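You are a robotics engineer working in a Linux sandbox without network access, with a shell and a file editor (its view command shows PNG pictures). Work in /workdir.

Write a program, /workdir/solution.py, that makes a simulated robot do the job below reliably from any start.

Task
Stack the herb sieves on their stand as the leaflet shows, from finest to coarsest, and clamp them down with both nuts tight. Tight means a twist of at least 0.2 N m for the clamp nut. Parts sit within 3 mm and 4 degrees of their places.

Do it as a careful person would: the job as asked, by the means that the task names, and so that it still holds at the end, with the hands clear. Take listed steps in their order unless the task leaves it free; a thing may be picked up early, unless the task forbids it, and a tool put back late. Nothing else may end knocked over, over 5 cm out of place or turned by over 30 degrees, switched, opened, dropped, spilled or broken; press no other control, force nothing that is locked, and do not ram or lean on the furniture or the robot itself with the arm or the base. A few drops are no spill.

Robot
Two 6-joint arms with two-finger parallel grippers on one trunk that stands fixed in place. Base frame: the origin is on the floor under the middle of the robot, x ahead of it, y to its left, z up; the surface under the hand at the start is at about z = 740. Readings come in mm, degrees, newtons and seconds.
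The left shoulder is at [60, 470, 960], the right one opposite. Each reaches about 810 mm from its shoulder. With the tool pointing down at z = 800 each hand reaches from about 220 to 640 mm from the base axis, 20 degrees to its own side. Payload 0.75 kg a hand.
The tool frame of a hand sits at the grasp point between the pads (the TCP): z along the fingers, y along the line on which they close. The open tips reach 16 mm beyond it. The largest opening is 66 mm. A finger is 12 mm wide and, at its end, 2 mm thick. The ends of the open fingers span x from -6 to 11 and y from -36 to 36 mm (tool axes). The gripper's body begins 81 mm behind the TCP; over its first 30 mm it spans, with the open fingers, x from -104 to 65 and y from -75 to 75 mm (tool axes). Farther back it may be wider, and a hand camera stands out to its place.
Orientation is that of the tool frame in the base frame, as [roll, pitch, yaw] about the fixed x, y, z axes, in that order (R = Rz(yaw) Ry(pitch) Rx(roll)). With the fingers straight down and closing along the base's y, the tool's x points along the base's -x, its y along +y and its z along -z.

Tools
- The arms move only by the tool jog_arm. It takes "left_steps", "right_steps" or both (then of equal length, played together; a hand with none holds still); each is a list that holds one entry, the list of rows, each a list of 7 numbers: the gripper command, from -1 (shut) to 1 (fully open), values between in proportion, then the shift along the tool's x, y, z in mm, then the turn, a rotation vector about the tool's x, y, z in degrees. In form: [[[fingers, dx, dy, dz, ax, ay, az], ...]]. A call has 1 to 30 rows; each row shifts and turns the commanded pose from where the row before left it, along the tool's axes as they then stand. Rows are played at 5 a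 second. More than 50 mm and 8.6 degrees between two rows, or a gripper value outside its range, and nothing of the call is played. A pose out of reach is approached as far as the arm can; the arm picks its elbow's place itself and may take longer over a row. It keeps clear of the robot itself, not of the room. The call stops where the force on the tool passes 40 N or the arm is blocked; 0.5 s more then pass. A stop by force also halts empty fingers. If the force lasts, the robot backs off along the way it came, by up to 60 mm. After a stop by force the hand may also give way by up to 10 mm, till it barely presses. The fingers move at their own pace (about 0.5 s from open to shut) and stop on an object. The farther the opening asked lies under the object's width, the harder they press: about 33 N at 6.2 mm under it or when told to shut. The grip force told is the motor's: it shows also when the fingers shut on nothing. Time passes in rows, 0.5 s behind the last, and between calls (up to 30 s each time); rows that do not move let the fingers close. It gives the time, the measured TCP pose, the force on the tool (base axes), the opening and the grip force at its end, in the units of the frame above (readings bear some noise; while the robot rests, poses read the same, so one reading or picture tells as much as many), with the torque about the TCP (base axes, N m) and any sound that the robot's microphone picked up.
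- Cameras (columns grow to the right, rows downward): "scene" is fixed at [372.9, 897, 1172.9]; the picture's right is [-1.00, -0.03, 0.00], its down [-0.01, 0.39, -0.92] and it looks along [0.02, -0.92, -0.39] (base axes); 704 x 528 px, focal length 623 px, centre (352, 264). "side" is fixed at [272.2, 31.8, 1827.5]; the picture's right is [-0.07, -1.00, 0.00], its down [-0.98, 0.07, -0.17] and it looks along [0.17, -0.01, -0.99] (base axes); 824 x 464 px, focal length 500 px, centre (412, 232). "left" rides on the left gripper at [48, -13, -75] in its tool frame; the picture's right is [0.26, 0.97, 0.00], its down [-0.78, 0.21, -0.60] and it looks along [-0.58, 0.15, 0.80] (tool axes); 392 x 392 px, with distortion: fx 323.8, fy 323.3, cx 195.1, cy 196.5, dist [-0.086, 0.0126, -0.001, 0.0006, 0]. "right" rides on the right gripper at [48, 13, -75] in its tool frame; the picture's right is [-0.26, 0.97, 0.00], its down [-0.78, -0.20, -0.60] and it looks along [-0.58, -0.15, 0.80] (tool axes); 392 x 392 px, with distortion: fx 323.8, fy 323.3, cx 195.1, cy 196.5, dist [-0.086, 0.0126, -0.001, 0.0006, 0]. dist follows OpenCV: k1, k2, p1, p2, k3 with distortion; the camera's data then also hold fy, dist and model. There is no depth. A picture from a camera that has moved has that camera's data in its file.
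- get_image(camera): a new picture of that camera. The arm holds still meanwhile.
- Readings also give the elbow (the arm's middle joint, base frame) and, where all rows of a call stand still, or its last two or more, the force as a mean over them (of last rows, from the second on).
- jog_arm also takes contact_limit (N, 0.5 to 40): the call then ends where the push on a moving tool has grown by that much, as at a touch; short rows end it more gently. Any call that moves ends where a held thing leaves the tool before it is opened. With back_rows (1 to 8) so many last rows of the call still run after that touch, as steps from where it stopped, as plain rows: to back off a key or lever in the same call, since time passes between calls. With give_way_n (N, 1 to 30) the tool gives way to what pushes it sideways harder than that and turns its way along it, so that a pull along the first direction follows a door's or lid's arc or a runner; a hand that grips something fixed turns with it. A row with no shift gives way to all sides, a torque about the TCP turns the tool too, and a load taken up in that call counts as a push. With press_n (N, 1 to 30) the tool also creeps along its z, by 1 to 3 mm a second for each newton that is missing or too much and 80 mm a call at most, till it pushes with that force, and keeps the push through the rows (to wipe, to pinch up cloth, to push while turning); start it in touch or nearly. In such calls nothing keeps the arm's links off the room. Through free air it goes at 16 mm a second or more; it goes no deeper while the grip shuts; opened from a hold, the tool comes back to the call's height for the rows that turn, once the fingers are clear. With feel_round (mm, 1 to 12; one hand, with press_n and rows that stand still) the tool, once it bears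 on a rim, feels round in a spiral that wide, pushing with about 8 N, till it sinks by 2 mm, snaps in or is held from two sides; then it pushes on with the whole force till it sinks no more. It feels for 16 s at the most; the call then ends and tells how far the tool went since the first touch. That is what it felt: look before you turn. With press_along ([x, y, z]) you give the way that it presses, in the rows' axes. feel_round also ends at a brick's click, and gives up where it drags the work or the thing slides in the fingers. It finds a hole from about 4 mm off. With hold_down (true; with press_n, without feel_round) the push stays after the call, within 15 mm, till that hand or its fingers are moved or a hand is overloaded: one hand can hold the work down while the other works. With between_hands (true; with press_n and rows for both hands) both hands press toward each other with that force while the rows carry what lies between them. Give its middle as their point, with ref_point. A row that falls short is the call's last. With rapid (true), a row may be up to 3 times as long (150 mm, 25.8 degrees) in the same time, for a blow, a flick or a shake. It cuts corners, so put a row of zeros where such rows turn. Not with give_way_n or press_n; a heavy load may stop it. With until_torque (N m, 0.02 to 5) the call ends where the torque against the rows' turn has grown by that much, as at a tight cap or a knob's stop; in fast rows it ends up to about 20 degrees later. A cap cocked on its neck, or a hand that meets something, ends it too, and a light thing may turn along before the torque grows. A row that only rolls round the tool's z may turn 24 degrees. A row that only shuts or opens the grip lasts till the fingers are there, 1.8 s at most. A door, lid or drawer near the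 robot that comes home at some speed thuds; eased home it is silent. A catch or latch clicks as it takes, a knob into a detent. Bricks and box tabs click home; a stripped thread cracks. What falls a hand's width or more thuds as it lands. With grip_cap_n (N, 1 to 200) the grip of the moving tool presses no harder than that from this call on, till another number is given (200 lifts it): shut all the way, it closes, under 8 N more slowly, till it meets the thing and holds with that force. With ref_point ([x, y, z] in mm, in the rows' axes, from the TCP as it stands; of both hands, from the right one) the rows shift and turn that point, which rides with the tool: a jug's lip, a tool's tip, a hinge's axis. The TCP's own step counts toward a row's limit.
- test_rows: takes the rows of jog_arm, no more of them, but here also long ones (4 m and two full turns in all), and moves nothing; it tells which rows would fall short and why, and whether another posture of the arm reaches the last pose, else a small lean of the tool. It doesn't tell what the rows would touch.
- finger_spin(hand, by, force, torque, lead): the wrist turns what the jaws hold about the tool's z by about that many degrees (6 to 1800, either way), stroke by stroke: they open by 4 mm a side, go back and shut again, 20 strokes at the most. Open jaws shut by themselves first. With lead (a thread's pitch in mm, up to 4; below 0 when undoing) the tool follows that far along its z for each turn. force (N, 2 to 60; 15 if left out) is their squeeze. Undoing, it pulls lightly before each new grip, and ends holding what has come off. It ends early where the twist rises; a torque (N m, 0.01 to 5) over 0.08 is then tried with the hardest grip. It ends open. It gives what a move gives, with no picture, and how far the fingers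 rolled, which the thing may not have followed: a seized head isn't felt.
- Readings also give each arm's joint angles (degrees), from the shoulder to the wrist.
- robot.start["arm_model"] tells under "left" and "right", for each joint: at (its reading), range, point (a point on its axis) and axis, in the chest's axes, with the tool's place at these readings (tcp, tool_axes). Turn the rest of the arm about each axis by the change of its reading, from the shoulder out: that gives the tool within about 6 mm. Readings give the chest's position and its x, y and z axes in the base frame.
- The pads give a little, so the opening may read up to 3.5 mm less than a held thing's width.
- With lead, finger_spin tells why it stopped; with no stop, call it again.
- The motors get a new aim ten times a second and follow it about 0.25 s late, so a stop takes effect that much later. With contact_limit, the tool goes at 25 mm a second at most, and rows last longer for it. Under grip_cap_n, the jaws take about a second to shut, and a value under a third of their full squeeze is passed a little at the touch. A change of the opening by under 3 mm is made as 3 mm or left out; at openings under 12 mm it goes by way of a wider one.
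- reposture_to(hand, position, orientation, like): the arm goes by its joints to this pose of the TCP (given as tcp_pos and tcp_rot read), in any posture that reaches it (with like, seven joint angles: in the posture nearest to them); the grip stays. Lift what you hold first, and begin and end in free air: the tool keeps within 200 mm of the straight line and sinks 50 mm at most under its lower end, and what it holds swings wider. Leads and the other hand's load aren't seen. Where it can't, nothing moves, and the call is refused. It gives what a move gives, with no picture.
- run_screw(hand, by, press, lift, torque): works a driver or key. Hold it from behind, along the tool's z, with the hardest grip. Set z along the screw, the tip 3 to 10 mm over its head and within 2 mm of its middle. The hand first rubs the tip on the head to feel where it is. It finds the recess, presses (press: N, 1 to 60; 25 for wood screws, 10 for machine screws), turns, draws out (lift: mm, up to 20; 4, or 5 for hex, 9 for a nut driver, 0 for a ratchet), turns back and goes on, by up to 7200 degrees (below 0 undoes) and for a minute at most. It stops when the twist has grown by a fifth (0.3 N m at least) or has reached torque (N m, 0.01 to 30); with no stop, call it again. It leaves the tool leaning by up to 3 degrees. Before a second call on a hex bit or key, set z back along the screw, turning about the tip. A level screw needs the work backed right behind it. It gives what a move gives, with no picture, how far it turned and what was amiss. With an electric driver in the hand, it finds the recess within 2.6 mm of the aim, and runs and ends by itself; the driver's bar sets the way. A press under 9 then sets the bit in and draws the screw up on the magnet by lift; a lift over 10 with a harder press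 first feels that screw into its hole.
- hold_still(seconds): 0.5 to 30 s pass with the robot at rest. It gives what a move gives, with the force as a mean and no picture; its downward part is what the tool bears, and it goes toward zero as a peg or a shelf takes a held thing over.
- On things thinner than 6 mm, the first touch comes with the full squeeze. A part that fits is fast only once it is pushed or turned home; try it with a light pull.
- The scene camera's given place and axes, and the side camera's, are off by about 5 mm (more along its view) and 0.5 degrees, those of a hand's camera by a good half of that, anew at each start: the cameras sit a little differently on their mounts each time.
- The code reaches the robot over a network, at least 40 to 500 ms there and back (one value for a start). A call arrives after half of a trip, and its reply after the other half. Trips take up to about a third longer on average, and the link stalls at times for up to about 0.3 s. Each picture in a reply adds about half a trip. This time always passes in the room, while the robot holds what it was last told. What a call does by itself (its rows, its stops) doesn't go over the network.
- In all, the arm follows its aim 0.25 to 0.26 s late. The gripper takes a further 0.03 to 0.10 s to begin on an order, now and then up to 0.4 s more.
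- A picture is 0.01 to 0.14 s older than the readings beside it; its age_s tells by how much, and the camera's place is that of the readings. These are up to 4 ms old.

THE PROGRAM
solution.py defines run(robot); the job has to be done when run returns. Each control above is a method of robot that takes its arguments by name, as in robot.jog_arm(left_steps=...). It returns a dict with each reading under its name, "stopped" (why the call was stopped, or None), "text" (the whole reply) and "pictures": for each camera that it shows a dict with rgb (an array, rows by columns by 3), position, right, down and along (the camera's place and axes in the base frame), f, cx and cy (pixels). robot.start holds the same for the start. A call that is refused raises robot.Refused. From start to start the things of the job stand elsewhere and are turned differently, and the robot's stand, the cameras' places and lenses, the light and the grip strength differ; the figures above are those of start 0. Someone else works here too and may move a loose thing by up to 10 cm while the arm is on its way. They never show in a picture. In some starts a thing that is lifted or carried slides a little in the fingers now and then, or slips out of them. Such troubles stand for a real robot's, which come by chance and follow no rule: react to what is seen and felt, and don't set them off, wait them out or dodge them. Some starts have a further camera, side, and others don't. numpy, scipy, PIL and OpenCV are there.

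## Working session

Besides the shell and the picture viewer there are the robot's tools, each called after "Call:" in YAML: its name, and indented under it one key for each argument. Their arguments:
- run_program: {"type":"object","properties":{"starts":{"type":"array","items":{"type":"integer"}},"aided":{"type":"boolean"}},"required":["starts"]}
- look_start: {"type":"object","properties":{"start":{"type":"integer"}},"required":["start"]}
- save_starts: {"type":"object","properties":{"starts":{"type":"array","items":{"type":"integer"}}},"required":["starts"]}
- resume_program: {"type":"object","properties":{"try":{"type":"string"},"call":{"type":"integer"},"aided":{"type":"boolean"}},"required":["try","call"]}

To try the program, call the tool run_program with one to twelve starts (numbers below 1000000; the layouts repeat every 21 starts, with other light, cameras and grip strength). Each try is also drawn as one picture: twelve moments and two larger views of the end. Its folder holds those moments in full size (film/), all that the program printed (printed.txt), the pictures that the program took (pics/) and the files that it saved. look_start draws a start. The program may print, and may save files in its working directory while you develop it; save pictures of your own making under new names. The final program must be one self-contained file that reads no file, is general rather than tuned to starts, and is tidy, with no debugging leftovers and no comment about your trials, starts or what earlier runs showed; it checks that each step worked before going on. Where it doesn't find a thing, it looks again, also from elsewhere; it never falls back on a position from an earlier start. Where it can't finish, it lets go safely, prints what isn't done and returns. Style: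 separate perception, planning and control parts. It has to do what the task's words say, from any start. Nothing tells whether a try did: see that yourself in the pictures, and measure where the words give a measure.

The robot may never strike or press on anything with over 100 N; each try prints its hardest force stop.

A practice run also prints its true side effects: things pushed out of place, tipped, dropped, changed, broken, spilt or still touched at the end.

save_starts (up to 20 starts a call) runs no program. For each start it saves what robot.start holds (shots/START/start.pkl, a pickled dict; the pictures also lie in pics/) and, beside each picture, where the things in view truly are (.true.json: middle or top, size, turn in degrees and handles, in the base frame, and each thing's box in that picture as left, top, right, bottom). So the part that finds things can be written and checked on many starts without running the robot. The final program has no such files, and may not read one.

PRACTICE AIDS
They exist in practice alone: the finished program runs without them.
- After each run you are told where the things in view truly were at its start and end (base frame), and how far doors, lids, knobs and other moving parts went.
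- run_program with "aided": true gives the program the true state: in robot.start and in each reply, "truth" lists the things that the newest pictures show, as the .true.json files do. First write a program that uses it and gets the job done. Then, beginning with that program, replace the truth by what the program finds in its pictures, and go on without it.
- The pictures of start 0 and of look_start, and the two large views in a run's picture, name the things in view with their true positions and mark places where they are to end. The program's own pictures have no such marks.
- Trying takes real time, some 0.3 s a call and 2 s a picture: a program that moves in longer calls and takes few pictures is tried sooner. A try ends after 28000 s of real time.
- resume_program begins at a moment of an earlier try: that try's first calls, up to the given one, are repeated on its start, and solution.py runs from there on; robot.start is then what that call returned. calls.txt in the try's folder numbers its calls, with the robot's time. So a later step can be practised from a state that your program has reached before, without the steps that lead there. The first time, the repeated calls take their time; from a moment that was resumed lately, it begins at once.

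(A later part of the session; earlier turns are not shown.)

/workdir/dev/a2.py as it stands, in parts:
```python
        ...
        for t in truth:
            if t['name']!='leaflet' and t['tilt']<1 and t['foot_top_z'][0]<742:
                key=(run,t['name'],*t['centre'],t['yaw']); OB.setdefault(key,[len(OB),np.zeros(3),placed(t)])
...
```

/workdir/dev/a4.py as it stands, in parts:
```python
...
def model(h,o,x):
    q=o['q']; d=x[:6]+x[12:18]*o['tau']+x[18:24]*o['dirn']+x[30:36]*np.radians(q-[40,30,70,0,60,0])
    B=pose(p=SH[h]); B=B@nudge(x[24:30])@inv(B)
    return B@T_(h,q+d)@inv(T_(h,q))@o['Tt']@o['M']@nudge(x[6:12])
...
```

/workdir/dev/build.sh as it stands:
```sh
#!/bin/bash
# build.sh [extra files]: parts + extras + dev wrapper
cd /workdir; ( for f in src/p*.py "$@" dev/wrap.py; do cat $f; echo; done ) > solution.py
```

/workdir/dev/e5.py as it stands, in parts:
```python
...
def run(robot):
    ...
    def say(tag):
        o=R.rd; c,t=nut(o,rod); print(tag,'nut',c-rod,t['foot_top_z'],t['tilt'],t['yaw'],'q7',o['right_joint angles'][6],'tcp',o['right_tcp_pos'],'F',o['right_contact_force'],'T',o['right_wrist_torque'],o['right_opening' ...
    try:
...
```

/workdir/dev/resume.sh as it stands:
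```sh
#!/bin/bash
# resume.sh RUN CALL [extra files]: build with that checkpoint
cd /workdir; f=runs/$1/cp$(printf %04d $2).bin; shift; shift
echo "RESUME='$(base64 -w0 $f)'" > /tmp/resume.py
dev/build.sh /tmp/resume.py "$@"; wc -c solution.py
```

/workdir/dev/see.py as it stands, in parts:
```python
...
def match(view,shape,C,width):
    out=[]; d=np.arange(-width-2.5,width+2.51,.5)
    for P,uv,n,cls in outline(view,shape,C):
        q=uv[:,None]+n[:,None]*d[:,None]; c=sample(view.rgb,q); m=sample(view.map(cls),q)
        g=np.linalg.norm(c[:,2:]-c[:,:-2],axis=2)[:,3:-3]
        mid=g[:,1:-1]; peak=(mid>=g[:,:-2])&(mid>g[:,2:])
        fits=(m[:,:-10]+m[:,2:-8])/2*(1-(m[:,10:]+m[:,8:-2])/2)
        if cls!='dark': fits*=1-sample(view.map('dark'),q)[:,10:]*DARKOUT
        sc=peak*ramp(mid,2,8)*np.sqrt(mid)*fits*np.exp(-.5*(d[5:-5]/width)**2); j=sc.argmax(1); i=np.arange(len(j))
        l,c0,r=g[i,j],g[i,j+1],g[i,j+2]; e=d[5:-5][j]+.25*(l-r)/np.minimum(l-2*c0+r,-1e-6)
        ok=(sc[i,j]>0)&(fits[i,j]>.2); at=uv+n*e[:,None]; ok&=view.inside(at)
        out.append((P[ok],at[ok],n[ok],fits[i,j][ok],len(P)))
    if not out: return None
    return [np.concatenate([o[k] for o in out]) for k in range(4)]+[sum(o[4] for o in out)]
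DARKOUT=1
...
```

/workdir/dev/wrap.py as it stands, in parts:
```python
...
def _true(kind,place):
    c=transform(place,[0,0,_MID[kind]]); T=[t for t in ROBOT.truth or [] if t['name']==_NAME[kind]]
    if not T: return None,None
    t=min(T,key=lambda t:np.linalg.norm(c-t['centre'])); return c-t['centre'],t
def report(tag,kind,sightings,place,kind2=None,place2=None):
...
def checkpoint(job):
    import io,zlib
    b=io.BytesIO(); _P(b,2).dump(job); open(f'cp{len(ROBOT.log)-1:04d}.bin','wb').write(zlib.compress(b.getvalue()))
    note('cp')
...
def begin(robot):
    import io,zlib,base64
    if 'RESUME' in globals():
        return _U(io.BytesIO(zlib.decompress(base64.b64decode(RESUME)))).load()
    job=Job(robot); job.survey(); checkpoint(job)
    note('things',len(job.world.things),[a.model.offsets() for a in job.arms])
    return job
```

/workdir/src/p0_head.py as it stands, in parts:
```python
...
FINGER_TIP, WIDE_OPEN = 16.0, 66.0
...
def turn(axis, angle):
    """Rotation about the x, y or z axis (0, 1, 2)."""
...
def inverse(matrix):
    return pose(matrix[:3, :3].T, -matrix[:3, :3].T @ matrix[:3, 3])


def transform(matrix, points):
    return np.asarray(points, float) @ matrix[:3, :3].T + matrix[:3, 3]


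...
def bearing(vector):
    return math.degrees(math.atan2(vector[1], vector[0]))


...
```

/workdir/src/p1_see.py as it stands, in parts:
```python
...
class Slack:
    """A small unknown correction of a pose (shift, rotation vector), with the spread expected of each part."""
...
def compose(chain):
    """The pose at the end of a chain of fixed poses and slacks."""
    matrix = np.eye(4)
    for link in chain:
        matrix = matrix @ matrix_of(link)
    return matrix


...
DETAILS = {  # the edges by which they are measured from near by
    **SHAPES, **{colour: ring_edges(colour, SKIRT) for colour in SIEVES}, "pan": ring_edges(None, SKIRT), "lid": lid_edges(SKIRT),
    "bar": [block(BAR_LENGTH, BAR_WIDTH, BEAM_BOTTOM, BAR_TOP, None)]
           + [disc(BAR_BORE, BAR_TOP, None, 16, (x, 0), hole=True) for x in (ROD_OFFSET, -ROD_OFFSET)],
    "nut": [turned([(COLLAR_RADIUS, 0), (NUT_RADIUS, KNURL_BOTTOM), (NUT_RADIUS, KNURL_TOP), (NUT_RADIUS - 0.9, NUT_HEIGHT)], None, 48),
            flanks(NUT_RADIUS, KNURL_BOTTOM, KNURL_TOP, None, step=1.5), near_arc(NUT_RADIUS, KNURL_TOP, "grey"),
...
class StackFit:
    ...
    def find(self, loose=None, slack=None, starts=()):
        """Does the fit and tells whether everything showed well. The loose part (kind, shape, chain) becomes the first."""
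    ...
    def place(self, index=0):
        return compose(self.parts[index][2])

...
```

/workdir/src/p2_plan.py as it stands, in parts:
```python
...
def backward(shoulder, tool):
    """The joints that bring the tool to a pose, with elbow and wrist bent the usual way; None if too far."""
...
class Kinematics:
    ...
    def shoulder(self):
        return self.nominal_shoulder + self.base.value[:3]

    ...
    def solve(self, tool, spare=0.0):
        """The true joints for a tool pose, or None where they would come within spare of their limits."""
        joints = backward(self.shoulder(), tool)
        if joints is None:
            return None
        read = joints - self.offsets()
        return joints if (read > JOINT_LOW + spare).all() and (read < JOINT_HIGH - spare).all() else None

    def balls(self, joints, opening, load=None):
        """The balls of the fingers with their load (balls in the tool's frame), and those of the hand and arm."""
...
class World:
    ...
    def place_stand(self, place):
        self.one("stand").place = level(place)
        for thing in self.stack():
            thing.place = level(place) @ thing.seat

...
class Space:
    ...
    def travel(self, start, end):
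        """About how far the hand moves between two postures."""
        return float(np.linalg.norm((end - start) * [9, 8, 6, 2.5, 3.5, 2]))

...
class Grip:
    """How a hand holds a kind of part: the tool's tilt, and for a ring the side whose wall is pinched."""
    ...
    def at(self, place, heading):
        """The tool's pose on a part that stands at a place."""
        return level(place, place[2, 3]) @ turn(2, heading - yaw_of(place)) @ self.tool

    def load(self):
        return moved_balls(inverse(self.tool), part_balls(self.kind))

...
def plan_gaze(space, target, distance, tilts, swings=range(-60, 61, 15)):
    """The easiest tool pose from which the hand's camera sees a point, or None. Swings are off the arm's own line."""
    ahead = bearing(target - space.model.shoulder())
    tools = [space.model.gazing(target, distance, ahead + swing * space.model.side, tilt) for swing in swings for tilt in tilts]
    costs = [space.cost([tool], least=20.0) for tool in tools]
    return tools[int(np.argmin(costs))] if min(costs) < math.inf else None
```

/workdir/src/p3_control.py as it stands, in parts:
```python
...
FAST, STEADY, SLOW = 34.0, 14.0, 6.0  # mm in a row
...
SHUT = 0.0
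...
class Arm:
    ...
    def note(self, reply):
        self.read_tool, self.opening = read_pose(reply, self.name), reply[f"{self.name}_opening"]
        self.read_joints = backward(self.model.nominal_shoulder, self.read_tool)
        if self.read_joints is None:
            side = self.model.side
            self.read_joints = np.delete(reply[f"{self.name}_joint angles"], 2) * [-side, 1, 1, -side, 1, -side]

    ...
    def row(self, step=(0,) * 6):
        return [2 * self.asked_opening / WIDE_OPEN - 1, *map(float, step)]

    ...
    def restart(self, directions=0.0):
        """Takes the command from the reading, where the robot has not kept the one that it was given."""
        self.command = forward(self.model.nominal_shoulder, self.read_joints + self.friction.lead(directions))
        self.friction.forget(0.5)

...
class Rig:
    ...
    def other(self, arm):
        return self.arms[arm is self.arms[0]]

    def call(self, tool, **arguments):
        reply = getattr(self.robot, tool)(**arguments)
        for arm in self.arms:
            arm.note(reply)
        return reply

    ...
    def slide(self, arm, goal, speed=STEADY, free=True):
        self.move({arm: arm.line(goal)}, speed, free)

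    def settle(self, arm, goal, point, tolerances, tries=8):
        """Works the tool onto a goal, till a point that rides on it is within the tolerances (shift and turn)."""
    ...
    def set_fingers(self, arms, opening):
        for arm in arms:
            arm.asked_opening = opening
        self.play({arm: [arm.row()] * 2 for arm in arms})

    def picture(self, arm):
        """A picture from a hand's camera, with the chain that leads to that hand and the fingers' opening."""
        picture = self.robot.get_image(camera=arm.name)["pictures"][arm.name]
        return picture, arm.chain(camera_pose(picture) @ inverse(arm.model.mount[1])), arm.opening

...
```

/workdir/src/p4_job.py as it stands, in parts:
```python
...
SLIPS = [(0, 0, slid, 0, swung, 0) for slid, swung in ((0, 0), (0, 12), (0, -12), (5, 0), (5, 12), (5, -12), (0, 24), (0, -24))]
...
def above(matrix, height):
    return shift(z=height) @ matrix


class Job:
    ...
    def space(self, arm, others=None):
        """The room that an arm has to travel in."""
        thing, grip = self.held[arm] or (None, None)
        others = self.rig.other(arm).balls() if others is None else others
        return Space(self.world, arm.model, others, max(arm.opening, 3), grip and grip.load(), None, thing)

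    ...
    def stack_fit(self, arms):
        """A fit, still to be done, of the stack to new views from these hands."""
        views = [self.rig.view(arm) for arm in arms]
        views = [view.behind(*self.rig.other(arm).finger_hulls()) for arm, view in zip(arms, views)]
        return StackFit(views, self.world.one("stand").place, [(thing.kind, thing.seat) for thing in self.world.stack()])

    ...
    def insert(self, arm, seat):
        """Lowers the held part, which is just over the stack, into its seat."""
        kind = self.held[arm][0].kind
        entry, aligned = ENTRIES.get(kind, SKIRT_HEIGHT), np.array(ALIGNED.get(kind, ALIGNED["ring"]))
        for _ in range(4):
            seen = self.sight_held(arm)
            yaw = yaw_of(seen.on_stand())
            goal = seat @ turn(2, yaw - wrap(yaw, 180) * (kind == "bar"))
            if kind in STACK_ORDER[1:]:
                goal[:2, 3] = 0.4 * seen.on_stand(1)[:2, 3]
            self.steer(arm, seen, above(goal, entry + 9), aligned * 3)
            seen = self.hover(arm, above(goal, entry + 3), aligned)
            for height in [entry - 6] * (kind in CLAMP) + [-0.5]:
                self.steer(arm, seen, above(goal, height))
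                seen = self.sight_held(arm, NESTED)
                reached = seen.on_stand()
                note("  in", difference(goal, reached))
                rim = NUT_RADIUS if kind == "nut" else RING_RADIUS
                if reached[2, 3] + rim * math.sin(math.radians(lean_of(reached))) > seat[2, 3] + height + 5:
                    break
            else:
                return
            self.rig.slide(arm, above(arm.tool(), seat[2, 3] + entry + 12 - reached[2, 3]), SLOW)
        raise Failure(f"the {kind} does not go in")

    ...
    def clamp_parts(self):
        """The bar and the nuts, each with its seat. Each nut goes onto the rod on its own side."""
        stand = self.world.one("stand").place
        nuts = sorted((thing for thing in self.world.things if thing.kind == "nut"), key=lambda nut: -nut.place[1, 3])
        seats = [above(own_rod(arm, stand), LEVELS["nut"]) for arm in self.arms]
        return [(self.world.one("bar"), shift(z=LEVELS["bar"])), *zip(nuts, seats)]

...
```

```bash
cd /workdir && cat > dev/x2.py <<'E'
def roll(rig,arm,angle,pace,**opt):
    n=math.ceil(abs(angle)/pace); q0=arm.read_joints.copy()
    r=rig.call('jog_arm',**{arm.name+'_steps':[[arm.row((0,0,0,0,0,angle/n))]*n]},**opt)
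    if r['stopped']: arm.restart()
    else: arm.command=arm.command@turn(2,angle)
    arm.play=None
    note('roll',round(angle),'dq',(arm.read_joints-q0).round(2).tolist(),'lag',round(backward(arm.model.nominal_shoulder,arm.command)[5]-arm.read_joints[5],2),'Tz',r[arm.name+'_wrist_torque'][2],'open',arm.opening,r['stopped'] and r['text'][:400])
    return r
def sight_nut(job,arm,nut):
    seat,nut.seat=nut.seat,None
    seen,slack=job.stack_fit([arm,job.rig.other(arm)]),Slack(.3,.3,2,.5,.5,0)
    good=seen.find(('nut',DETAILS['nut'],seen.stand+[seat,slack]),slack,SLIPS[:1])
    report('turn','nut',seen.sightings,seen.place(),'stand',compose(seen.stand))
    nut.seat=above(seat,slack.value[2]); job.world.place_stand(compose(seen.stand))
    e,t=_true('nut',seen.place()); e2,t2=_true('stand',compose(seen.stand)); note('true',t['foot_top_z'],t['yaw'],t2['centre'],t2['yaw'],'off axis',transform(inverse(compose(seen.views[0].hand)),transform(seen.place(),[0,0,10])))
    return seen
def run(robot):
    job=begin(robot); rig=job.rig; grip=Grip('nut',0,0)
    for arm,(nut,seat) in zip(job.arms,job.clamp_parts()[1:]):
        watcher=rig.other(arm); place=nut.place
        line=bearing(place[:3,3]-arm.model.shoulder())
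        tools=[above(grip.at(place,line+a),h) for a in range(-150,151,30) for h in (0,30)]
        others=np.vstack([b for t in tools for b in arm.model.balls(arm.model.solve(t),40)])
        rig.set_fingers([watcher],WIDE_OPEN); rig.set_fingers([arm],36)
        job.travel(watcher,plan_gaze(job.space(watcher,others),place[:3,3],220,(30,38),range(-40,41,10)))
        job.travel(arm,above(grip.at(place,line+150),30)); 
        for k in range(9 if arm.name=='right' else 4):
            seen=sight_nut(job,arm,nut)
            tool=grip.at(seen.place(),line+150)@inverse(compose(seen.views[0].hand))@arm.tool()
            if k==0: rig.slide(arm,tool,SLOW)
            rig.settle(arm,tool,np.eye(4),(.5,.5,1.5,1,1,10),4)
            rig.set_fingers([arm],SHUT)
            r=roll(rig,arm,300,20,until_torque=0.3)
            rig.set_fingers([arm],36)
            roll(rig,arm,-150-arm.read_joints[5],24)
            if r['stopped']: break
        sight_nut(job,arm,nut); checkpoint(job)
        rig.slide(arm,above(arm.tool(),40))
E
dev/resume.sh 017_start9 104 dev/x2.py
```

```text
146955 solution.py
```

Call:
resume_program:
  try: "017_start9"
  call: 577
  aided: true

```text
start 9: the program ran to its end; ended at 851 s after 2 calls; force stops 0; side effects: none; picture: runs/018_start9/film.png
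truly, at the start (base frame, mm): catch pan middle [497.0, -246.0, 753.0], turned 99.0 degrees; green sieve middle [324.0, 129.0, 753.0], turned 83.0 degrees; red sieve middle [510.0, 229.0, 753.0], turned -99.0 degrees; blue sieve middle [561.0, -364.0, 753.0], turned 90.0 degrees; yellow sieve middle [683.0, 259.0, 753.0], turned 113.0 degrees; purple sieve middle [693.0, 114.0, 753.0], turned 106.0 degrees; orange sieve middle [567.0, -129.0, 753.0], turned 170.0 degrees; sieve lid middle [609.0, -239.0, 753.0], turned 169.0 degrees; clamp bar middle [368.0, -126.0, 755.0], turned -169.0 degrees; clamp nut middle [418.0, 265.0, 749.0], turned -132.0 degrees; clamp nut middle [332.0, -66.0, 749.0], turned 78.0 degrees; sieve stand middle [520.0, 30.0, 847.0], turned -90.0 degrees
truly, at the end (base frame, mm): catch pan middle [376.0, 2.0, 772.0], turned 35.0 degrees; green sieve middle [375.0, 2.0, 791.0], turned -10.0 degrees; red sieve middle [375.0, 1.0, 810.0], turned -158.0 degrees; blue sieve middle [375.0, 2.0, 829.0], turned -177.0 degrees; yellow sieve middle [376.0, 2.0, 848.0], turned 106.0 degrees; purple sieve middle [377.0, 2.0, 867.0], turned 115.0 degrees; orange sieve middle [377.0, 2.0, 886.0], turned 93.0 degrees; sieve lid middle [377.0, 3.0, 905.0], turned -147.0 degrees; clamp bar middle [377.0, 3.0, 917.0], turned -93.0 degrees; clamp nut middle [380.0, 66.0, 949.0], turned 132.0 degrees; clamp nut middle [373.0, -62.0, 949.0], turned 124.0 degrees; sieve stand middle [376.0, 2.0, 847.0], turned -94.0 degrees
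Traceback (most recent call last):
  File "solution.py", line 1988, in run
    try: _run(ROBOT)
         ~~~~^^^^^^^
  File "solution.py", line 1954, in run
    job.travel(watcher,plan_gaze(job.space(watcher,others),place[:3,3],220,(30,38),range(-40,41,10)))
    ~~~~~~~~~~^^^^^^^^^^^^^^^^^^^^^^^^^^^^^^^^^^^^^^^^^^^^^^^^^^^^^^^^^^^^^^^^^^^^^^^^^^^^^^^^^^^^^^^
  File "solution.py", line 1540, in travel
    goal, other = arm.model.solve(tool), self.rig.other(arm)
                  ~~~~~~~~~~~~~~~^^^^^^
  File "solution.py", line 879, in solve
    joints = backward(self.shoulder(), tool)
  File "solution.py", line 800, in backward
    wrist = tool[:3, 3] - HAND * tool[:3, 2] - shoulder
            ~~~~^^^^^^^
TypeError: 'NoneType' object is not subscriptable

calls 2 pics 0 cpu 0
```

```bash
cd /workdir && python3 - <<'E'
s=open('dev/x2.py').read()
s=s.replace("""        job.travel(watcher,plan_gaze(job.space(watcher,others),place[:3,3],220,(30,38),range(-40,41,10)))
""","""        job.travel(watcher,next(t for t in (plan_gaze(job.space(watcher,others),place[:3,3]-[0,0,30],d,(30,38,50,60),range(-40,41,10)) for d in (220,260,320,380)) if t is not None))
""")
open('dev/x2.py','w').write(s)
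E
dev/resume.sh 017_start9 104 dev/x2.py
```

```text
147031 solution.py
```

Call:
resume_program:
  try: "017_start9"
  call: 577
  aided: true

```text
start 9: the program ran to its end; ended at 1077 s after 143 calls; force stops 0; side effects: none; picture: runs/019_start9/film.png
truly, at the start (base frame, mm): catch pan middle [497.0, -246.0, 753.0], turned 99.0 degrees; green sieve middle [324.0, 129.0, 753.0], turned 83.0 degrees; red sieve middle [510.0, 229.0, 753.0], turned -99.0 degrees; blue sieve middle [561.0, -364.0, 753.0], turned 90.0 degrees; yellow sieve middle [683.0, 259.0, 753.0], turned 113.0 degrees; purple sieve middle [693.0, 114.0, 753.0], turned 106.0 degrees; orange sieve middle [567.0, -129.0, 753.0], turned 170.0 degrees; sieve lid middle [609.0, -239.0, 753.0], turned 169.0 degrees; clamp bar middle [368.0, -126.0, 755.0], turned -169.0 degrees; clamp nut middle [418.0, 265.0, 749.0], turned -132.0 degrees; clamp nut middle [332.0, -66.0, 749.0], turned 78.0 degrees; sieve stand middle [520.0, 30.0, 847.0], turned -90.0 degrees
truly, at the end (base frame, mm): catch pan middle [377.0, 0.0, 772.0], turned 33.0 degrees; green sieve middle [376.0, 0.0, 791.0], turned -11.0 degrees; red sieve middle [376.0, -1.0, 810.0], turned -159.0 degrees; blue sieve middle [376.0, 0.0, 829.0], turned -179.0 degrees; yellow sieve middle [377.0, 0.0, 848.0], turned 105.0 degrees; purple sieve middle [377.0, 0.0, 867.0], turned 113.0 degrees; orange sieve middle [377.0, 0.0, 886.0], turned 92.0 degrees; sieve lid middle [378.0, 1.0, 905.0], turned -148.0 degrees; clamp bar middle [377.0, 0.0, 919.0], turned -94.0 degrees; clamp nut middle [383.0, 64.0, 946.0], turned 15.0 degrees; clamp nut middle [372.0, -63.0, 941.0], turned 151.0 degrees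; sieve stand middle [377.0, 0.0, 847.0], turned -95.0 degrees
calls 143 pics 30 cpu 17
```

```bash
cd /workdir/runs/019_start9 && cut -c1-420 report.txt | grep -v "roll -"
```

```text
9  turn nut 121/139 all 602/768 rel [  4.1  63.7 200.5] lean 0.4 | err [-0.1 -0.4  0.5] tilt 0
9 # true [940.0, 958.0] 132.0 [376.0, 2.0, 847.0] -94.0 off axis [-1.2 -3.  34.6]
14 # roll 300 dq [0.06, -0.06, -0.27, -0.02, 0.14, 299.97] lag 0.2 Tz 0.0 open 24.4 None
18  turn nut 110/137 all 580/705 rel [  4.2  63.8 200.5] lean 0.4 | err [ 0.1 -0.3  0.5] tilt 0
18 # true [940.0, 958.0] -168.0 [376.0, 2.0, 847.0] -94.0 off axis [-1.   1.3 14.2]
24 # roll 300 dq [-0.07, 0.12, -0.14, 0.15, 0.11, 299.42] lag 0.63 Tz 0.05 open 25.2 None
28  turn nut 101/139 all 573/714 rel [  4.   63.7 199.2] lean 0.1 | err [-0.  -0.3  0.2] tilt 0
28 # true [939.0, 957.0] -103.0 [376.0, 2.0, 847.0] -94.0 off axis [ 0.5  0.1 14.4]
34 # roll 300 dq [-0.02, 0.02, 0.06, -0.07, -0.08, 299.39] lag 0.74 Tz 0.0 open 25.5 None
38  turn nut 97/132 all 573/704 rel [  4.   63.8 198.2] lean 0.2 | err [-0.  -0.2  0.2] tilt 0
38 # true [938.0, 956.0] -44.0 [376.0, 2.0, 847.0] -94.0 off axis [ 2.2  1.6 11.9]
44 # roll 300 dq [-0.07, 0.21, -0.22, 0.02, 0.32, 299.53] lag 0.79 Tz 0.05 open 24.4 None
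48  turn nut 91/139 all 568/704 rel [  3.7  63.8 197.3] lean 0.0 | err [-0.3 -0.2  0.3] tilt 0
48 # true [937.0, 955.0] 16.0 [376.0, 2.0, 847.0] -94.0 off axis [ 0.8 -0.5 12.6]
48 # cp
59  turn nut 117/138 all 808/1156 rel [ -3.9 -64.1 201.2] lean 0.2 | err [-0.  -0.1  1.2] tilt 0
59 # true [940.0, 958.0] 124.0 [376.0, 2.0, 847.0] -94.0 off axis [-2.5 -0.8 26.7]
66 # roll 300 dq [-0.13, -0.07, 0.31, 0.13, -0.34, 299.5] lag 0.3 Tz 0.05 open 24.4 None
70  turn nut 107/135 all 758/1076 rel [ -3.7 -64.2 200.5] lean 0.2 | err [ 0.1 -0.2  1.5] tilt 0
70 # true [939.0, 957.0] -170.0 [376.0, 2.0, 847.0] -94.0 off axis [ 1.1 -0.5 11.4]
73 # roll 300 dq [-0.03, 0.03, 0.07, 0.09, -0.04, 299.48] lag 0.41 Tz 0.01 open 25.5 None
77  turn nut 118/137 all 779/1088 rel [ -3.7 -64.2 199.5] lean 0.3 | err [ 0.2 -0.2  1.5] tilt 0
77 # true [938.0, 956.0] -109.0 [376.0, 2.0, 847.0] -94.0 off axis [-0.3 -0.5 12. ]
83 # roll 300 dq [-0.02, -0.06, 0.27, 0.06, -0.25, 299.6] lag 0.52 Tz 0.07 open 25.5 None
87  turn nut 116/137 all 771/1082 rel [ -3.9 -64.1 198.3] lean 0.3 | err [ 0.1 -0.1  1.3] tilt 0
87 # true [937.0, 955.0] -49.0 [376.0, 2.0, 847.0] -94.0 off axis [ 0.9 -0.1 11.8]
92 # roll 300 dq [-0.09, 0.05, 0.07, 0.06, -0.06, 299.43] lag 0.58 Tz 0.03 open 24.4 None
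96  turn nut 113/137 all 763/1075 rel [ -3.8 -64.1 197.5] lean 0.3 | err [ 0.1 -0.1  1.5] tilt 0
96 # true [936.0, 954.0] 12.0 [376.0, 2.0, 847.0] -94.0 off axis [ 0.8  0.2 10.7]
102 # roll 300 dq [0.01, -0.12, 0.34, 0.16, -0.37, 299.41] lag 0.74 Tz 0.0 open 24.4 None
106  turn nut 104/134 all 749/1065 rel [ -4.1 -64.  195.8] lean 0.2 | err [-0.3  0.   0.8] tilt 0
106 # true [935.0, 953.0] 81.0 [376.0, 2.0, 847.0] -94.0 off axis [ 0.7 -0.8 11.2]
112 # roll 300 dq [0.08, -0.01, 0.11, -0.27, -0.07, 299.89] lag 0.37 Tz 0.06 open 25.5 None
116  turn nut 95/136 all 733/1065 rel [ -4.3 -63.9 194.6] lean 0.2 | err [-0.5  0.1  0.6] tilt 0
116 # true [934.0, 952.0] 144.0 [376.0, 2.0, 847.0] -94.0 off axis [ 0.8 -0.4 12.1]
119 # roll 300 dq [0.04, 0.05, 0.01, -0.04, -0.0, 299.64] lag 0.54 Tz 0.01 open 25.5 None
123  turn nut 95/137 all 726/1071 rel [ -4.3 -64.3 193.3] lean 0.4 | err [-0.3 -0.3  0.3] tilt 0
123 # true [933.0, 951.0] -156.0 [376.0, 2.0, 847.0] -94.0 off axis [-0.7  1.1 13.3]
128 # roll 300 dq [-0.12, -0.05, 0.25, -0.03, -0.02, 299.69] lag 0.58 Tz 0.08 open 24.4 None
132  turn nut 92/134 all 703/1055 rel [ -5.3 -64.  192.3] lean 0.2 | err [-0.5 -0.9  0.3] tilt 0
132 # true [932.0, 950.0] -97.0 [377.0, 0.0, 847.0] -95.0 off axis [ 0.4 -0.7 11.8]
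138 # roll 300 dq [-0.07, -0.08, 0.18, -0.05, -0.01, 130.83] lag 0.05 Tz -0.01 open 24.8 time: 1071.3
left_tcp_pos: [215.3, -25.0, 977.1]
left_tcp_rot: [178.8, 51.1, 157.4]
left_contact_force: [-1.0, 0.2, -0.1]
left_wrist_torque: [-0.03, 0.0, 0.02]
left_opening: 65.9
left_gripper_force: 0.1
left_joint angles: [88.6, 21.0, 0.0, 91.8, -57.1, 58.9, 94.4]
left_elbow: [64.1, 306.9, 1218.9]
right_tcp_pos: [373.4, -67.7, 955.7]
right_tcp_rot: [-179.3, -1.5, -110.0]
right_contact_force: [4.3,
142  turn nut 103/137 all 711/1069 rel [ -5.2 -64.2 192.1] lean 0.2 | err [-0.3 -1.1  0.1] tilt 0
142 # true [932.0, 950.0] 151.0 [377.0, 0.0, 847.0] -95.0 off axis [-0.3  0.1 11.5]
142 # cp
```

```bash
cd /workdir/runs/019_start9 && python3 - <<'E'
import pickle
L=pickle.load(open('log.pkl','rb'))
n,k,o=L[138]; print(o['text'][380:]); print(o['stopped']); print([k for k in o]); 
for i in (137,138,139,140): o=L[i][2]; print(i,o['time'],o['right_tcp_pos'],o['right_tcp_rot'],o['right_wrist_torque'],o['right_gripper_force'])
print([t for t in L[142][2]['truth'] if 'clamp' in t['name']])
E
grep -n "roll -" report.txt | tail -3; tail -n 25 calls.txt | head -12
```

```text
contact_force: [4.3, 5.6, 3.7]
right_wrist_torque: [-0.13, 0.08, -0.01]
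right_opening: 24.8
right_gripper_force: 29.0
right_joint angles: [52.5, 33.5, 0.0, 60.8, -1.1, 87.0, -17.5]
right_elbow: [191.1, -298.9, 1177.0]
right joints allow a turn about the tool's z of: [190.0, -150.0]
chest position: [-0.1, -0.2, 959.9]
chest axes: [[1.0, 0.0, 0.0001], [0.0, 1.0, 0.0001], [-0.0001, -0.0001, 1.0]]
stopped in row 8 (right hand): the torque grew by the amount asked; the commanded pose is now the measured one
stopped in row 8 (right hand): the torque grew by the amount asked; the commanded pose is now the measured one
['stopped', 'text', 'time', 'left_tcp_pos', 'left_tcp_rot', 'left_contact_force', 'left_wrist_torque', 'left_opening', 'left_gripper_force', 'left_joint angles', 'left_elbow', 'right_tcp_pos', 'right_tcp_rot', 'right_contact_force', 'right_wrist_torque', 'right_opening', 'right_gripper_force', 'right_joint angles', 'right_elbow', "right joints allow a turn about the tool's z of", 'chest position', 'chest axes', 'stopped in row 8 (right hand)', 'truth', 'pictures']
137 1069.0 [373.2, -66.7, 955.9] [178.5, 0.4, 20.9] [0.14, -0.21, 0.0] 29.1
138 1071.3 [373.4, -67.7, 955.7] [-179.3, -1.5, -110.0] [-0.13, 0.08, -0.01] 29.0
139 1072.7 [373.9, -66.9, 955.4] [-179.3, -1.2, -109.9] [-0.23, 0.11, 0.01] 0.0
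140 1074.5 [373.8, -66.7, 955.3] [178.7, 0.3, 22.5] [-0.17, -0.02, 0.0] 0.0
[{'name': 'clamp bar', 'centre': [377.0, 0.0, 919.0], 'size': [160.0, 24.0, 31.0], 'yaw': -94.0, 'tilt': 3, 'foot_top_z': [900.0, 938.0]}, {'name': 'clamp nut', 'centre': [383.0, 64.0, 946.0], 'size': [27.0, 25.0, 18.0], 'yaw': 15.0, 'tilt': 0, 'foot_top_z': [937.0, 955.0]}, {'name': 'clamp nut', 'centre': [372.0, -63.0, 941.0], 'size': [27.0, 25.0, 18.0], 'yaw': 151.0, 'tilt': 0, 'foot_top_z': [932.0, 950.0]}]
47:121 # roll -301 dq [0.02, -0.07, 0.1, 0.03, -0.37, -299.88] lag -0.44 Tz 0.0 open 36.3 None
51:130 # roll -301 dq [0.12, -0.01, -0.05, -0.32, -0.06, -300.37] lag -0.49 Tz -0.02 open 36.3 None
66:140 # roll -132 dq [0.0, 0.01, 0.01, 0.05, -0.04, -132.4] lag 0.11 Tz 0.0 open 35.9 None
696 1044.2 s jog_arm
697 1045.8 s jog_arm
698 1049.1 s jog_arm
699 1049.2 s get_image
700 1049.3 s get_image
701 1051.2 s jog_arm
702 1052.2 s jog_arm
703 1053.2 s jog_arm
704 1054.4 s jog_arm
705 1058.1 s jog_arm
706 1059.7 s jog_arm
707 1062.8 s jog_arm
```

```bash
cd /workdir && python3 - <<'E'
s=open('dev/x2.py').read()
s=s.replace("for arm,(nut,seat) in zip(job.arms,job.clamp_parts()[1:]):","rig.slide(job.arms[1],above(job.arms[1].tool(),40))\n    for arm,(nut,seat) in zip(job.arms[:1],job.clamp_parts()[1:]):")
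s=s.replace("range(9 if arm.name=='right' else 4)","range(4)").replace("r=roll(rig,arm,300,20,until_torque=0.3)","""r=roll(rig,arm,240,12,until_torque=0.12)
            if r['stopped']:
                q0=arm.read_joints[5]; out=[]
                for j in range(30):
                    o=rig.call('jog_arm',left_steps=[[arm.row((0,0,0,0,0,2)),arm.row(),arm.row(),arm.row()]]); arm.command=arm.command@turn(2,2)
                    t=robot.get_image(camera='left')['truth']; ny=[(x['yaw']) for x in t if x['name']=='clamp nut' and x['centre'][1]>0]+[x['yaw'] for x in t if x['name']=='sieve stand']
                    out.append((round(float(arm.read_joints[5]-q0),1),o['left_wrist_torque'][2],*ny,*([o['text'][-100:]] if 'sound' in o['text'] else [])))
                print(out)""")
s=s.replace("r['stopped'] and r['text'][:400]","bool(r['stopped'])")
open('dev/x3.py','w').write(s)
E
dev/resume.sh 019_start9 142 dev/x3.py
```

```text
147732 solution.py
```

Call:
resume_program:
  try: "019_start9"
  call: 719
  aided: true

```text
start 9: the program ran to its end; ended at 1155 s after 79 calls; force stops 0; side effects: none; picture: runs/020_start9/film.png
truly, at the start (base frame, mm): catch pan middle [497.0, -246.0, 753.0], turned 99.0 degrees; green sieve middle [324.0, 129.0, 753.0], turned 83.0 degrees; red sieve middle [510.0, 229.0, 753.0], turned -99.0 degrees; blue sieve middle [561.0, -364.0, 753.0], turned 90.0 degrees; yellow sieve middle [683.0, 259.0, 753.0], turned 113.0 degrees; purple sieve middle [693.0, 114.0, 753.0], turned 106.0 degrees; orange sieve middle [567.0, -129.0, 753.0], turned 170.0 degrees; sieve lid middle [609.0, -239.0, 753.0], turned 169.0 degrees; clamp bar middle [368.0, -126.0, 755.0], turned -169.0 degrees; clamp nut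 middle [418.0, 265.0, 749.0], turned -132.0 degrees; clamp nut middle [332.0, -66.0, 749.0], turned 78.0 degrees; sieve stand middle [520.0, 30.0, 847.0], turned -90.0 degrees
truly, at the end (base frame, mm): catch pan middle [377.0, 1.0, 772.0], turned 33.0 degrees; green sieve middle [377.0, 0.0, 791.0], turned -12.0 degrees; red sieve middle [376.0, 0.0, 810.0], turned -159.0 degrees; blue sieve middle [376.0, 0.0, 829.0], turned -179.0 degrees; yellow sieve middle [377.0, 0.0, 848.0], turned 104.0 degrees; purple sieve middle [377.0, 1.0, 867.0], turned 113.0 degrees; orange sieve middle [378.0, 1.0, 886.0], turned 91.0 degrees; sieve lid middle [378.0, 2.0, 905.0], turned -148.0 degrees; clamp bar middle [378.0, 0.0, 919.0], turned -96.0 degrees; clamp nut middle [383.0, 64.0, 946.0], turned -43.0 degrees; clamp nut middle [372.0, -63.0, 941.0], turned 151.0 degrees; sieve stand middle [377.0, 0.0, 847.0], turned -95.0 degrees
[(0.0, 0.06, 12.0, -95.0), (1.9, 0.09, 10.0, -95.0), (3.8, 0.09, 9.0, -95.0), (5.9, 0.12, 7.0, -95.0), (7.9, 0.11, 5.0, -95.0), (9.8, 0.12, 3.0, -95.0), (11.8, 0.13, 1.0, -95.0), (13.8, 0.1, -1.0, -95.0), (15.8, 0.16, -3.0, -95.0), (17.9, 0.11, -5.0, -95.0), (19.7, 0.17, -6.0, -95.0), (21.7, 0.16, -8.0, -95.0), (23.5, 0.12, -10.0, -95.0), (25.6, 0.15, -12.0, -95.0), (27.6, 0.16, -14.0, -95.0), (29.6, 0.15, -16.0, -95.0), (31.6, 0.19, -18.0, -95.0), (33.7, 0.13, -20.0, -95.0), (35.6, 0.14, -21.0, -95.0), (37.6, 0.12, -23.0, -95.0), (39.6, 0.15, -25.0, -95.0), (41.6, 0.12, -27.0, -95.0), (43.6, 0.13, -29.0, -95.0), (45.5, 0.2, -31.0, -95.0), (47.9, 0.14, -33.0, -95.0), (49.7, 0.13, -35.0, -95.0), (51.7, 0.19, -37.0, -95.0), (53.5, 0.18, -38.0, -95.0), (55.4, 0.15, -40.0, -95.0), (57.9, 0.14, -43.0, -95.0)]
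calls 79 pics 34 cpu 3
```

```bash
cd /workdir/runs/020_start9 && cut -c1-200 report.txt | grep -v "roll -"
```

```text
9  turn nut 123/139 all 600/772 rel [  6.2  63.5 197.7] lean 0.3 | err [ 0.  -0.4  0.7] tilt 0
9 # true [937.0, 955.0] 15.0 [377.0, 0.0, 847.0] -95.0 off axis [-2.5 -1.6 32.4]
14 # roll 240 dq [-0.02, 0.03, -0.04, -0.14, -0.15, 13.99] lag 0.5 Tz -0.17 open 24.4 True
78  turn nut 124/139 all 573/692 rel [  6.1  63.5 197.4] lean 0.3 | err [-0.  -0.3  0.4] tilt 0
78 # true [937.0, 955.0] -43.0 [377.0, 0.0, 847.0] -95.0 off axis [-1.  -0.4 12.1]
78 # cp
```

```bash
cd /workdir && python3 - <<'E'
s=open('dev/x3.py').read()
s=s.replace("rig.slide(job.arms[1],above(job.arms[1].tool(),40))\n    for arm,(nut,seat) in zip(job.arms[:1],","rig.slide(job.arms[0],above(job.arms[0].tool(),40))\n    for arm,(nut,seat) in zip(job.arms,")
s=s.replace("for k in range(4)","for k in range(2 if arm.name=='left' else 1)").replace("r=roll(rig,arm,240,12,until_torque=0.12)\n            if r['stopped']:","r={'stopped':0}\n            if 1:")
s=s.replace("range(30)","range(19)").replace("left_steps=[[arm.row((0,0,0,0,0,2)),arm.row(),arm.row(),arm.row()]]); arm.command=arm.command@turn(2,2)","**{arm.name+'_steps':[[arm.row((0,0,0,0,0,5))]*3+[arm.row()]*4]}); arm.command=arm.command@turn(2,15)")
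s=s.replace("camera='left'","camera=arm.name").replace("x['centre'][1]>0","x['centre'][1]*arm.model.side>0").replace("o['left_wrist_torque']","o[arm.name+'_wrist_torque']").replace("round(float(arm.read_joints[5]-q0),1)","round(float(arm.read_joints[5]-q0))").replace("[(x['yaw'])","[round(x['yaw'])").replace("[x['yaw'] for","[round(x['yaw']) for")
open('dev/x3.py','w').write(s)
E
dev/resume.sh 020_start9 78 dev/x3.py; tail -1 runs/020_start9/calls.txt
```

```text
147821 solution.py
798 1155.3 s jog_arm
```

Call:
resume_program:
  try: "020_start9"
  call: 797
  aided: true

```text
start 9: the program ran to its end; ended at 1346 s after 162 calls; force stops 0; side effects: none; picture: runs/021_start9/film.png
truly, at the start (base frame, mm): catch pan middle [497.0, -246.0, 753.0], turned 99.0 degrees; green sieve middle [324.0, 129.0, 753.0], turned 83.0 degrees; red sieve middle [510.0, 229.0, 753.0], turned -99.0 degrees; blue sieve middle [561.0, -364.0, 753.0], turned 90.0 degrees; yellow sieve middle [683.0, 259.0, 753.0], turned 113.0 degrees; purple sieve middle [693.0, 114.0, 753.0], turned 106.0 degrees; orange sieve middle [567.0, -129.0, 753.0], turned 170.0 degrees; sieve lid middle [609.0, -239.0, 753.0], turned 169.0 degrees; clamp bar middle [368.0, -126.0, 755.0], turned -169.0 degrees; clamp nut middle [418.0, 265.0, 749.0], turned -132.0 degrees; clamp nut middle [332.0, -66.0, 749.0], turned 78.0 degrees; sieve stand middle [520.0, 30.0, 847.0], turned -90.0 degrees
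truly, at the end (base frame, mm): catch pan middle [410.0, -17.0, 772.0], turned -7.0 degrees; green sieve middle [410.0, -17.0, 791.0], turned -52.0 degrees; red sieve middle [409.0, -17.0, 810.0], turned 160.0 degrees; blue sieve middle [410.0, -17.0, 829.0], turned 141.0 degrees; yellow sieve middle [410.0, -18.0, 848.0], turned 64.0 degrees; purple sieve middle [411.0, -17.0, 867.0], turned 73.0 degrees; orange sieve middle [412.0, -17.0, 886.0], turned 51.0 degrees; sieve lid middle [412.0, -16.0, 905.0], turned 171.0 degrees; clamp bar middle [410.0, -18.0, 918.0], turned -136.0 degrees; clamp nut middle [455.0, 28.0, 945.0], turned 113.0 degrees; clamp nut middle [364.0, -63.0, 941.0], turned 110.0 degrees; sieve stand middle [410.0, -18.0, 847.0], turned -135.0 degrees; leaflet middle [781.0, -211.0, 873.0], turned -90.0 degrees
[(14, 0.14, -57, -95), (29, 0.18, -72, -95), (44, 0.18, -86, -95), (59, 0.2, -101, -95), (74, 0.16, -116, -95), (89, 0.22, -130, -95), (104, 0.19, -145, -95), (119, 0.19, -160, -95), (134, 0.21, -174, -95), (149, 0.22, 172, -95), (164, 0.23, 158, -95), (179, 0.16, 155, -95), (194, 0.2, 152, -96), (211, -0.06, 152, -97), (225, 0.03, 153, -96), (240, 0.0, 153, -96), (255, 0.01, 153, -96), (270, -0.01, 153, -96), (285, 0.04, 153, -96)]
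[(15, 0.02, 151, -97), (30, 0.03, 151, -97), (44, 0.05, 151, -98), (60, 0.01, 151, -98), (75, 0.04, 151, -98), (90, -0.01, 151, -98), (105, 0.0, 151, -98), (120, 0.0, 151, -98), (135, 0.0, 151, -98), (150, 0.03, 151, -98), (165, 0.03, 151, -98), (180, 0.02, 151, -98), (194, 0.02, 151, -98), (210, 0.05, 137, -111), (225, 0.04, 137, -111), (240, 0.01, 137, -111), (255, 0.03, 137, -111), (270, 0.04, 137, -111), (285, 0.06, 137, -111)]
[(14, 0.07, 129, -118), (30, -0.01, 129, -118), (45, 0.02, 129, -118), (59, 0.04, 129, -118), (74, 0.05, 129, -118), (89, 0.06, 129, -118), (105, 0.03, 129, -118), (119, 0.05, 129, -118), (134, 0.09, 129, -118), (149, 0.0, 129, -118), (165, 0.04, 129, -118), (179, 0.12, 129, -118), (194, 0.08, 129, -118), (209, 0.02, 129, -118), (224, 0.06, 129, -118), (240, 0.0, 129, -118), (254, 0.07, 129, -118), (269, 0.13, 129, -118), (284, 0.11, 129, -118)]
calls 162 pics 67 cpu 8
```

```bash
cd /workdir/runs/021_start9 && python3 - <<'E'
import pickle,cv2,numpy as np
L=pickle.load(open('log.pkl','rb'))
ims=[]
for i,(n,k,o) in enumerate(L[:75]):
    if n=='jog_arm' and 'left_steps' in k and (i>28 or i<16) and not 44<i<52: print(i,len(k['left_steps'][0]),np.round(k['left_steps'][0][0],1),o['left_tcp_pos'],o['left_tcp_rot'],'F',o['left_contact_force'],'T',o['left_wrist_torque'],o['left_opening'],o['left_gripper_force'])
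pics=[i for i,(n,k,o) in enumerate(L) if n=='get_image' and k['camera']=='left']
print(pics)
E
```

```text
1 6 [  0.1   0.8  -0.9 -12.9   0.7   1.   -0.9] [382.0, 61.0, 996.9] [-178.8, 0.3, -81.4] F [-12.8, 15.9, -6.4] T [-0.21, -0.17, -0.01] 35.5 0.0
3 2 [0.1 0.  0.  0.  0.  0.  0. ] [382.2, 60.9, 997.0] [-178.8, 0.2, -81.4] F [-10.8, 12.2, -5.2] T [-0.19, -0.17, -0.02] 35.5 0.0
5 4 [ 0.1 -3.3  0.7 -8.1  0.3  0.9 -0.9] [382.9, 62.9, 986.3] [-179.3, 0.3, -82.1] F [15.9, -18.5, 4.0] T [0.19, 0.17, 0.03] 35.5 0.0
8 8 [ 0.1  0.8  0.8  4.9 -0.1 -0.4  0.2] [383.0, 63.1, 958.8] [-179.3, 0.3, -83.4] F [4.7, -5.5, 3.9] T [0.21, 0.14, 0.02] 35.5 0.1
9 2 [ 0.1  1.9 -1.2 -6.9  0.3  1.1 -0.4] [383.2, 62.7, 958.7] [-179.2, 0.2, -83.4] F [3.2, -2.7, 0.7] T [0.16, 0.12, -0.01] 35.5 0.0
10 2 [ 0.1  0.   0.9  0.1 -0.2 -0.   0.2] [382.5, 61.2, 958.7] [-179.4, -0.3, -83.4] F [9.4, -11.4, 3.6] T [0.25, 0.1, 0.01] 35.5 0.0
11 2 [ 0.1 -0.8 -0.9 -0.   0.3 -0.1  0.1] [383.4, 62.0, 958.6] [-179.2, -0.1, -83.4] F [2.6, -3.4, -1.6] T [-0.26, -0.13, -0.03] 35.5 0.1
12 2 [ 0.1  0.2  0.8  0.1 -0.3  0.1  0. ] [382.3, 61.3, 958.7] [-179.5, -0.2, -83.4] F [1.8, -2.7, -1.2] T [-0.17, -0.24, 0.04] 35.5 0.0
13 2 [-1.  0.  0.  0.  0.  0.  0.] [382.9, 61.5, 958.8] [-179.5, -0.2, -83.4] F [-3.4, 5.4, -1.2] T [0.07, 0.01, 0.04] 24.4 29.3
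14 7 [-1.  0.  0.  0.  0.  0.  5.] [382.7, 61.4, 958.7] [-179.5, -0.1, -97.6] F [-4.2, 5.6, -0.1] T [-0.11, -0.22, 0.14] 24.4 29.0
30 7 [-1.  0.  0.  0.  0.  0.  5.] [381.9, 63.1, 958.5] [179.7, 0.0, 142.8] F [-7.7, 10.4, -1.0] T [-0.14, -0.24, 0.21] 24.4 29.1
32 7 [-1.  0.  0.  0.  0.  0.  5.] [381.8, 63.6, 958.4] [179.8, -0.1, 127.7] F [-4.7, 5.6, 0.8] T [-0.07, -0.18, 0.22] 24.8 28.8
34 7 [-1.  0.  0.  0.  0.  0.  5.] [382.2, 63.9, 958.4] [179.7, -0.2, 112.8] F [-4.7, 6.0, 0.5] T [-0.03, -0.26, 0.23] 24.8 29.2
36 7 [-1.  0.  0.  0.  0.  0.  5.] [383.0, 66.0, 958.6] [179.9, -0.6, 97.7] F [0.4, -0.1, 1.1] T [0.14, 0.12, 0.16] 24.8 28.4
38 7 [-1.  0.  0.  0.  0.  0.  5.] [387.0, 68.9, 958.7] [179.8, -0.7, 83.5] F [5.1, -4.9, 5.3] T [0.28, 0.25, 0.2] 24.1 28.8
40 7 [-1.  0.  0.  0.  0.  0.  5.] [390.1, 71.9, 958.7] [-180.0, -1.0, 66.7] F [-7.9, 13.8, 0.4] T [0.05, -0.09, -0.06] 21.5 29.3
42 7 [-1.  0.  0.  0.  0.  0.  5.] [397.5, 76.3, 960.6] [179.9, -1.0, 53.3] F [2.5, -2.0, 1.3] T [0.23, 0.12, 0.03] 0.0 23.2
44 7 [-1.  0.  0.  0.  0.  0.  5.] [397.5, 76.3, 960.7] [-179.8, -1.0, 38.6] F [0.7, -2.1, 1.6] T [0.21, 0.08, 0.0] 0.0 22.5
52 2 [0.1 0.  0.  0.  0.  0.  0. ] [406.5, 83.9, 961.6] [-179.2, -1.1, -5.6] F [5.7, -2.0, 3.1] T [0.08, 0.07, 0.03] 35.5 0.1
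53 12 [  0.1   0.    0.    0.    0.    0.  -23.9] [372.4, 56.2, 965.5] [-180.0, -0.4, -83.6] F [-5.4, -4.3, 4.8] T [0.19, 0.16, -0.09] 34.8 0.1
56 2 [ 0.1  4.2 -0.6  1.   0.2 -0.3  1.5] [375.3, 55.9, 966.1] [-179.8, 0.1, -83.7] F [-16.5, 12.5, 0.5] T [-0.3, -0.08, 0.01] 34.8 0.1
57 2 [ 0.1 -5.9 -1.5 -1.3 -0.4 -0.1 -0.5] [374.8, 56.3, 965.9] [-179.9, 0.1, -84.0] F [3.8, -17.5, 9.0] T [0.1, -0.26, -0.05] 34.8 0.2
58 2 [ 0.1 -0.8 -4.   1.2  0.8  0.2 -0.6] [375.5, 56.2, 965.8] [-179.4, -0.5, -83.9] F [2.3, -16.2, 10.8] T [0.15, 0.18, -0.06] 34.8 0.1
59 2 [ 0.1  0.5 -3.6  4.5 -0.2  0.2 -0.2] [378.0, 55.9, 965.9] [-179.1, -0.9, -83.8] F [-2.2, -9.7, 12.8] T [0.16, 0.11, -0.04] 34.8 0.1
60 2 [-1.  0.  0.  0.  0.  0.  0.] [382.4, 60.2, 963.4] [-179.3, -0.5, -83.1] F [-0.9, -9.4, 11.0] T [0.25, 0.05, -0.03] 0.0 22.5
61 7 [-1.  0.  0.  0.  0.  0.  5.] [383.6, 61.1, 963.1] [-179.2, -0.3, -97.7] F [-9.3, 1.1, 7.3] T [-0.04, -0.08, 0.02] 0.0 22.3
63 7 [-1.  0.  0.  0.  0.  0.  5.] [385.0, 62.4, 963.4] [-179.2, 0.0, -112.6] F [-14.9, 9.4, 3.6] T [-0.16, -0.05, 0.03] 0.0 22.7
65 7 [-1.  0.  0.  0.  0.  0.  5.] [386.3, 64.1, 963.4] [-179.3, 0.3, -127.0] F [-12.4, 6.0, 4.2] T [-0.11, -0.1, 0.05] 0.0 22.2
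67 7 [-1.  0.  0.  0.  0.  0.  5.] [388.2, 65.3, 963.6] [-179.5, 0.4, -141.9] F [-11.7, 6.6, 5.2] T [-0.17, 0.0, 0.01] 0.0 22.7
69 7 [-1.  0.  0.  0.  0.  0.  5.] [390.2, 67.3, 963.8] [-179.6, 0.7, -156.8] F [-12.2, 7.2, 2.9] T [-0.25, -0.02, 0.04] 0.0 22.7
71 7 [-1.  0.  0.  0.  0.  0.  5.] [392.6, 68.7, 964.0] [-179.8, 1.0, -171.7] F [2.8, -8.6, 11.0] T [0.21, 0.08, -0.01] 0.0 22.8
73 7 [-1.  0.  0.  0.  0.  0.  5.] [393.2, 69.8, 962.9] [179.7, 0.9, 173.4] F [-3.4, -0.7, 7.6] T [0.22, 0.11, 0.0] 0.0 23.1
[6, 15, 17, 19, 21, 23, 25, 27, 29, 31, 33, 35, 37, 39, 41, 43, 45, 47, 49, 51, 54, 62, 64, 66, 68, 70, 72, 74, 76, 78, 80, 82, 84, 86, 88, 90, 92, 94, 96, 98, 101, 113, 161]
```

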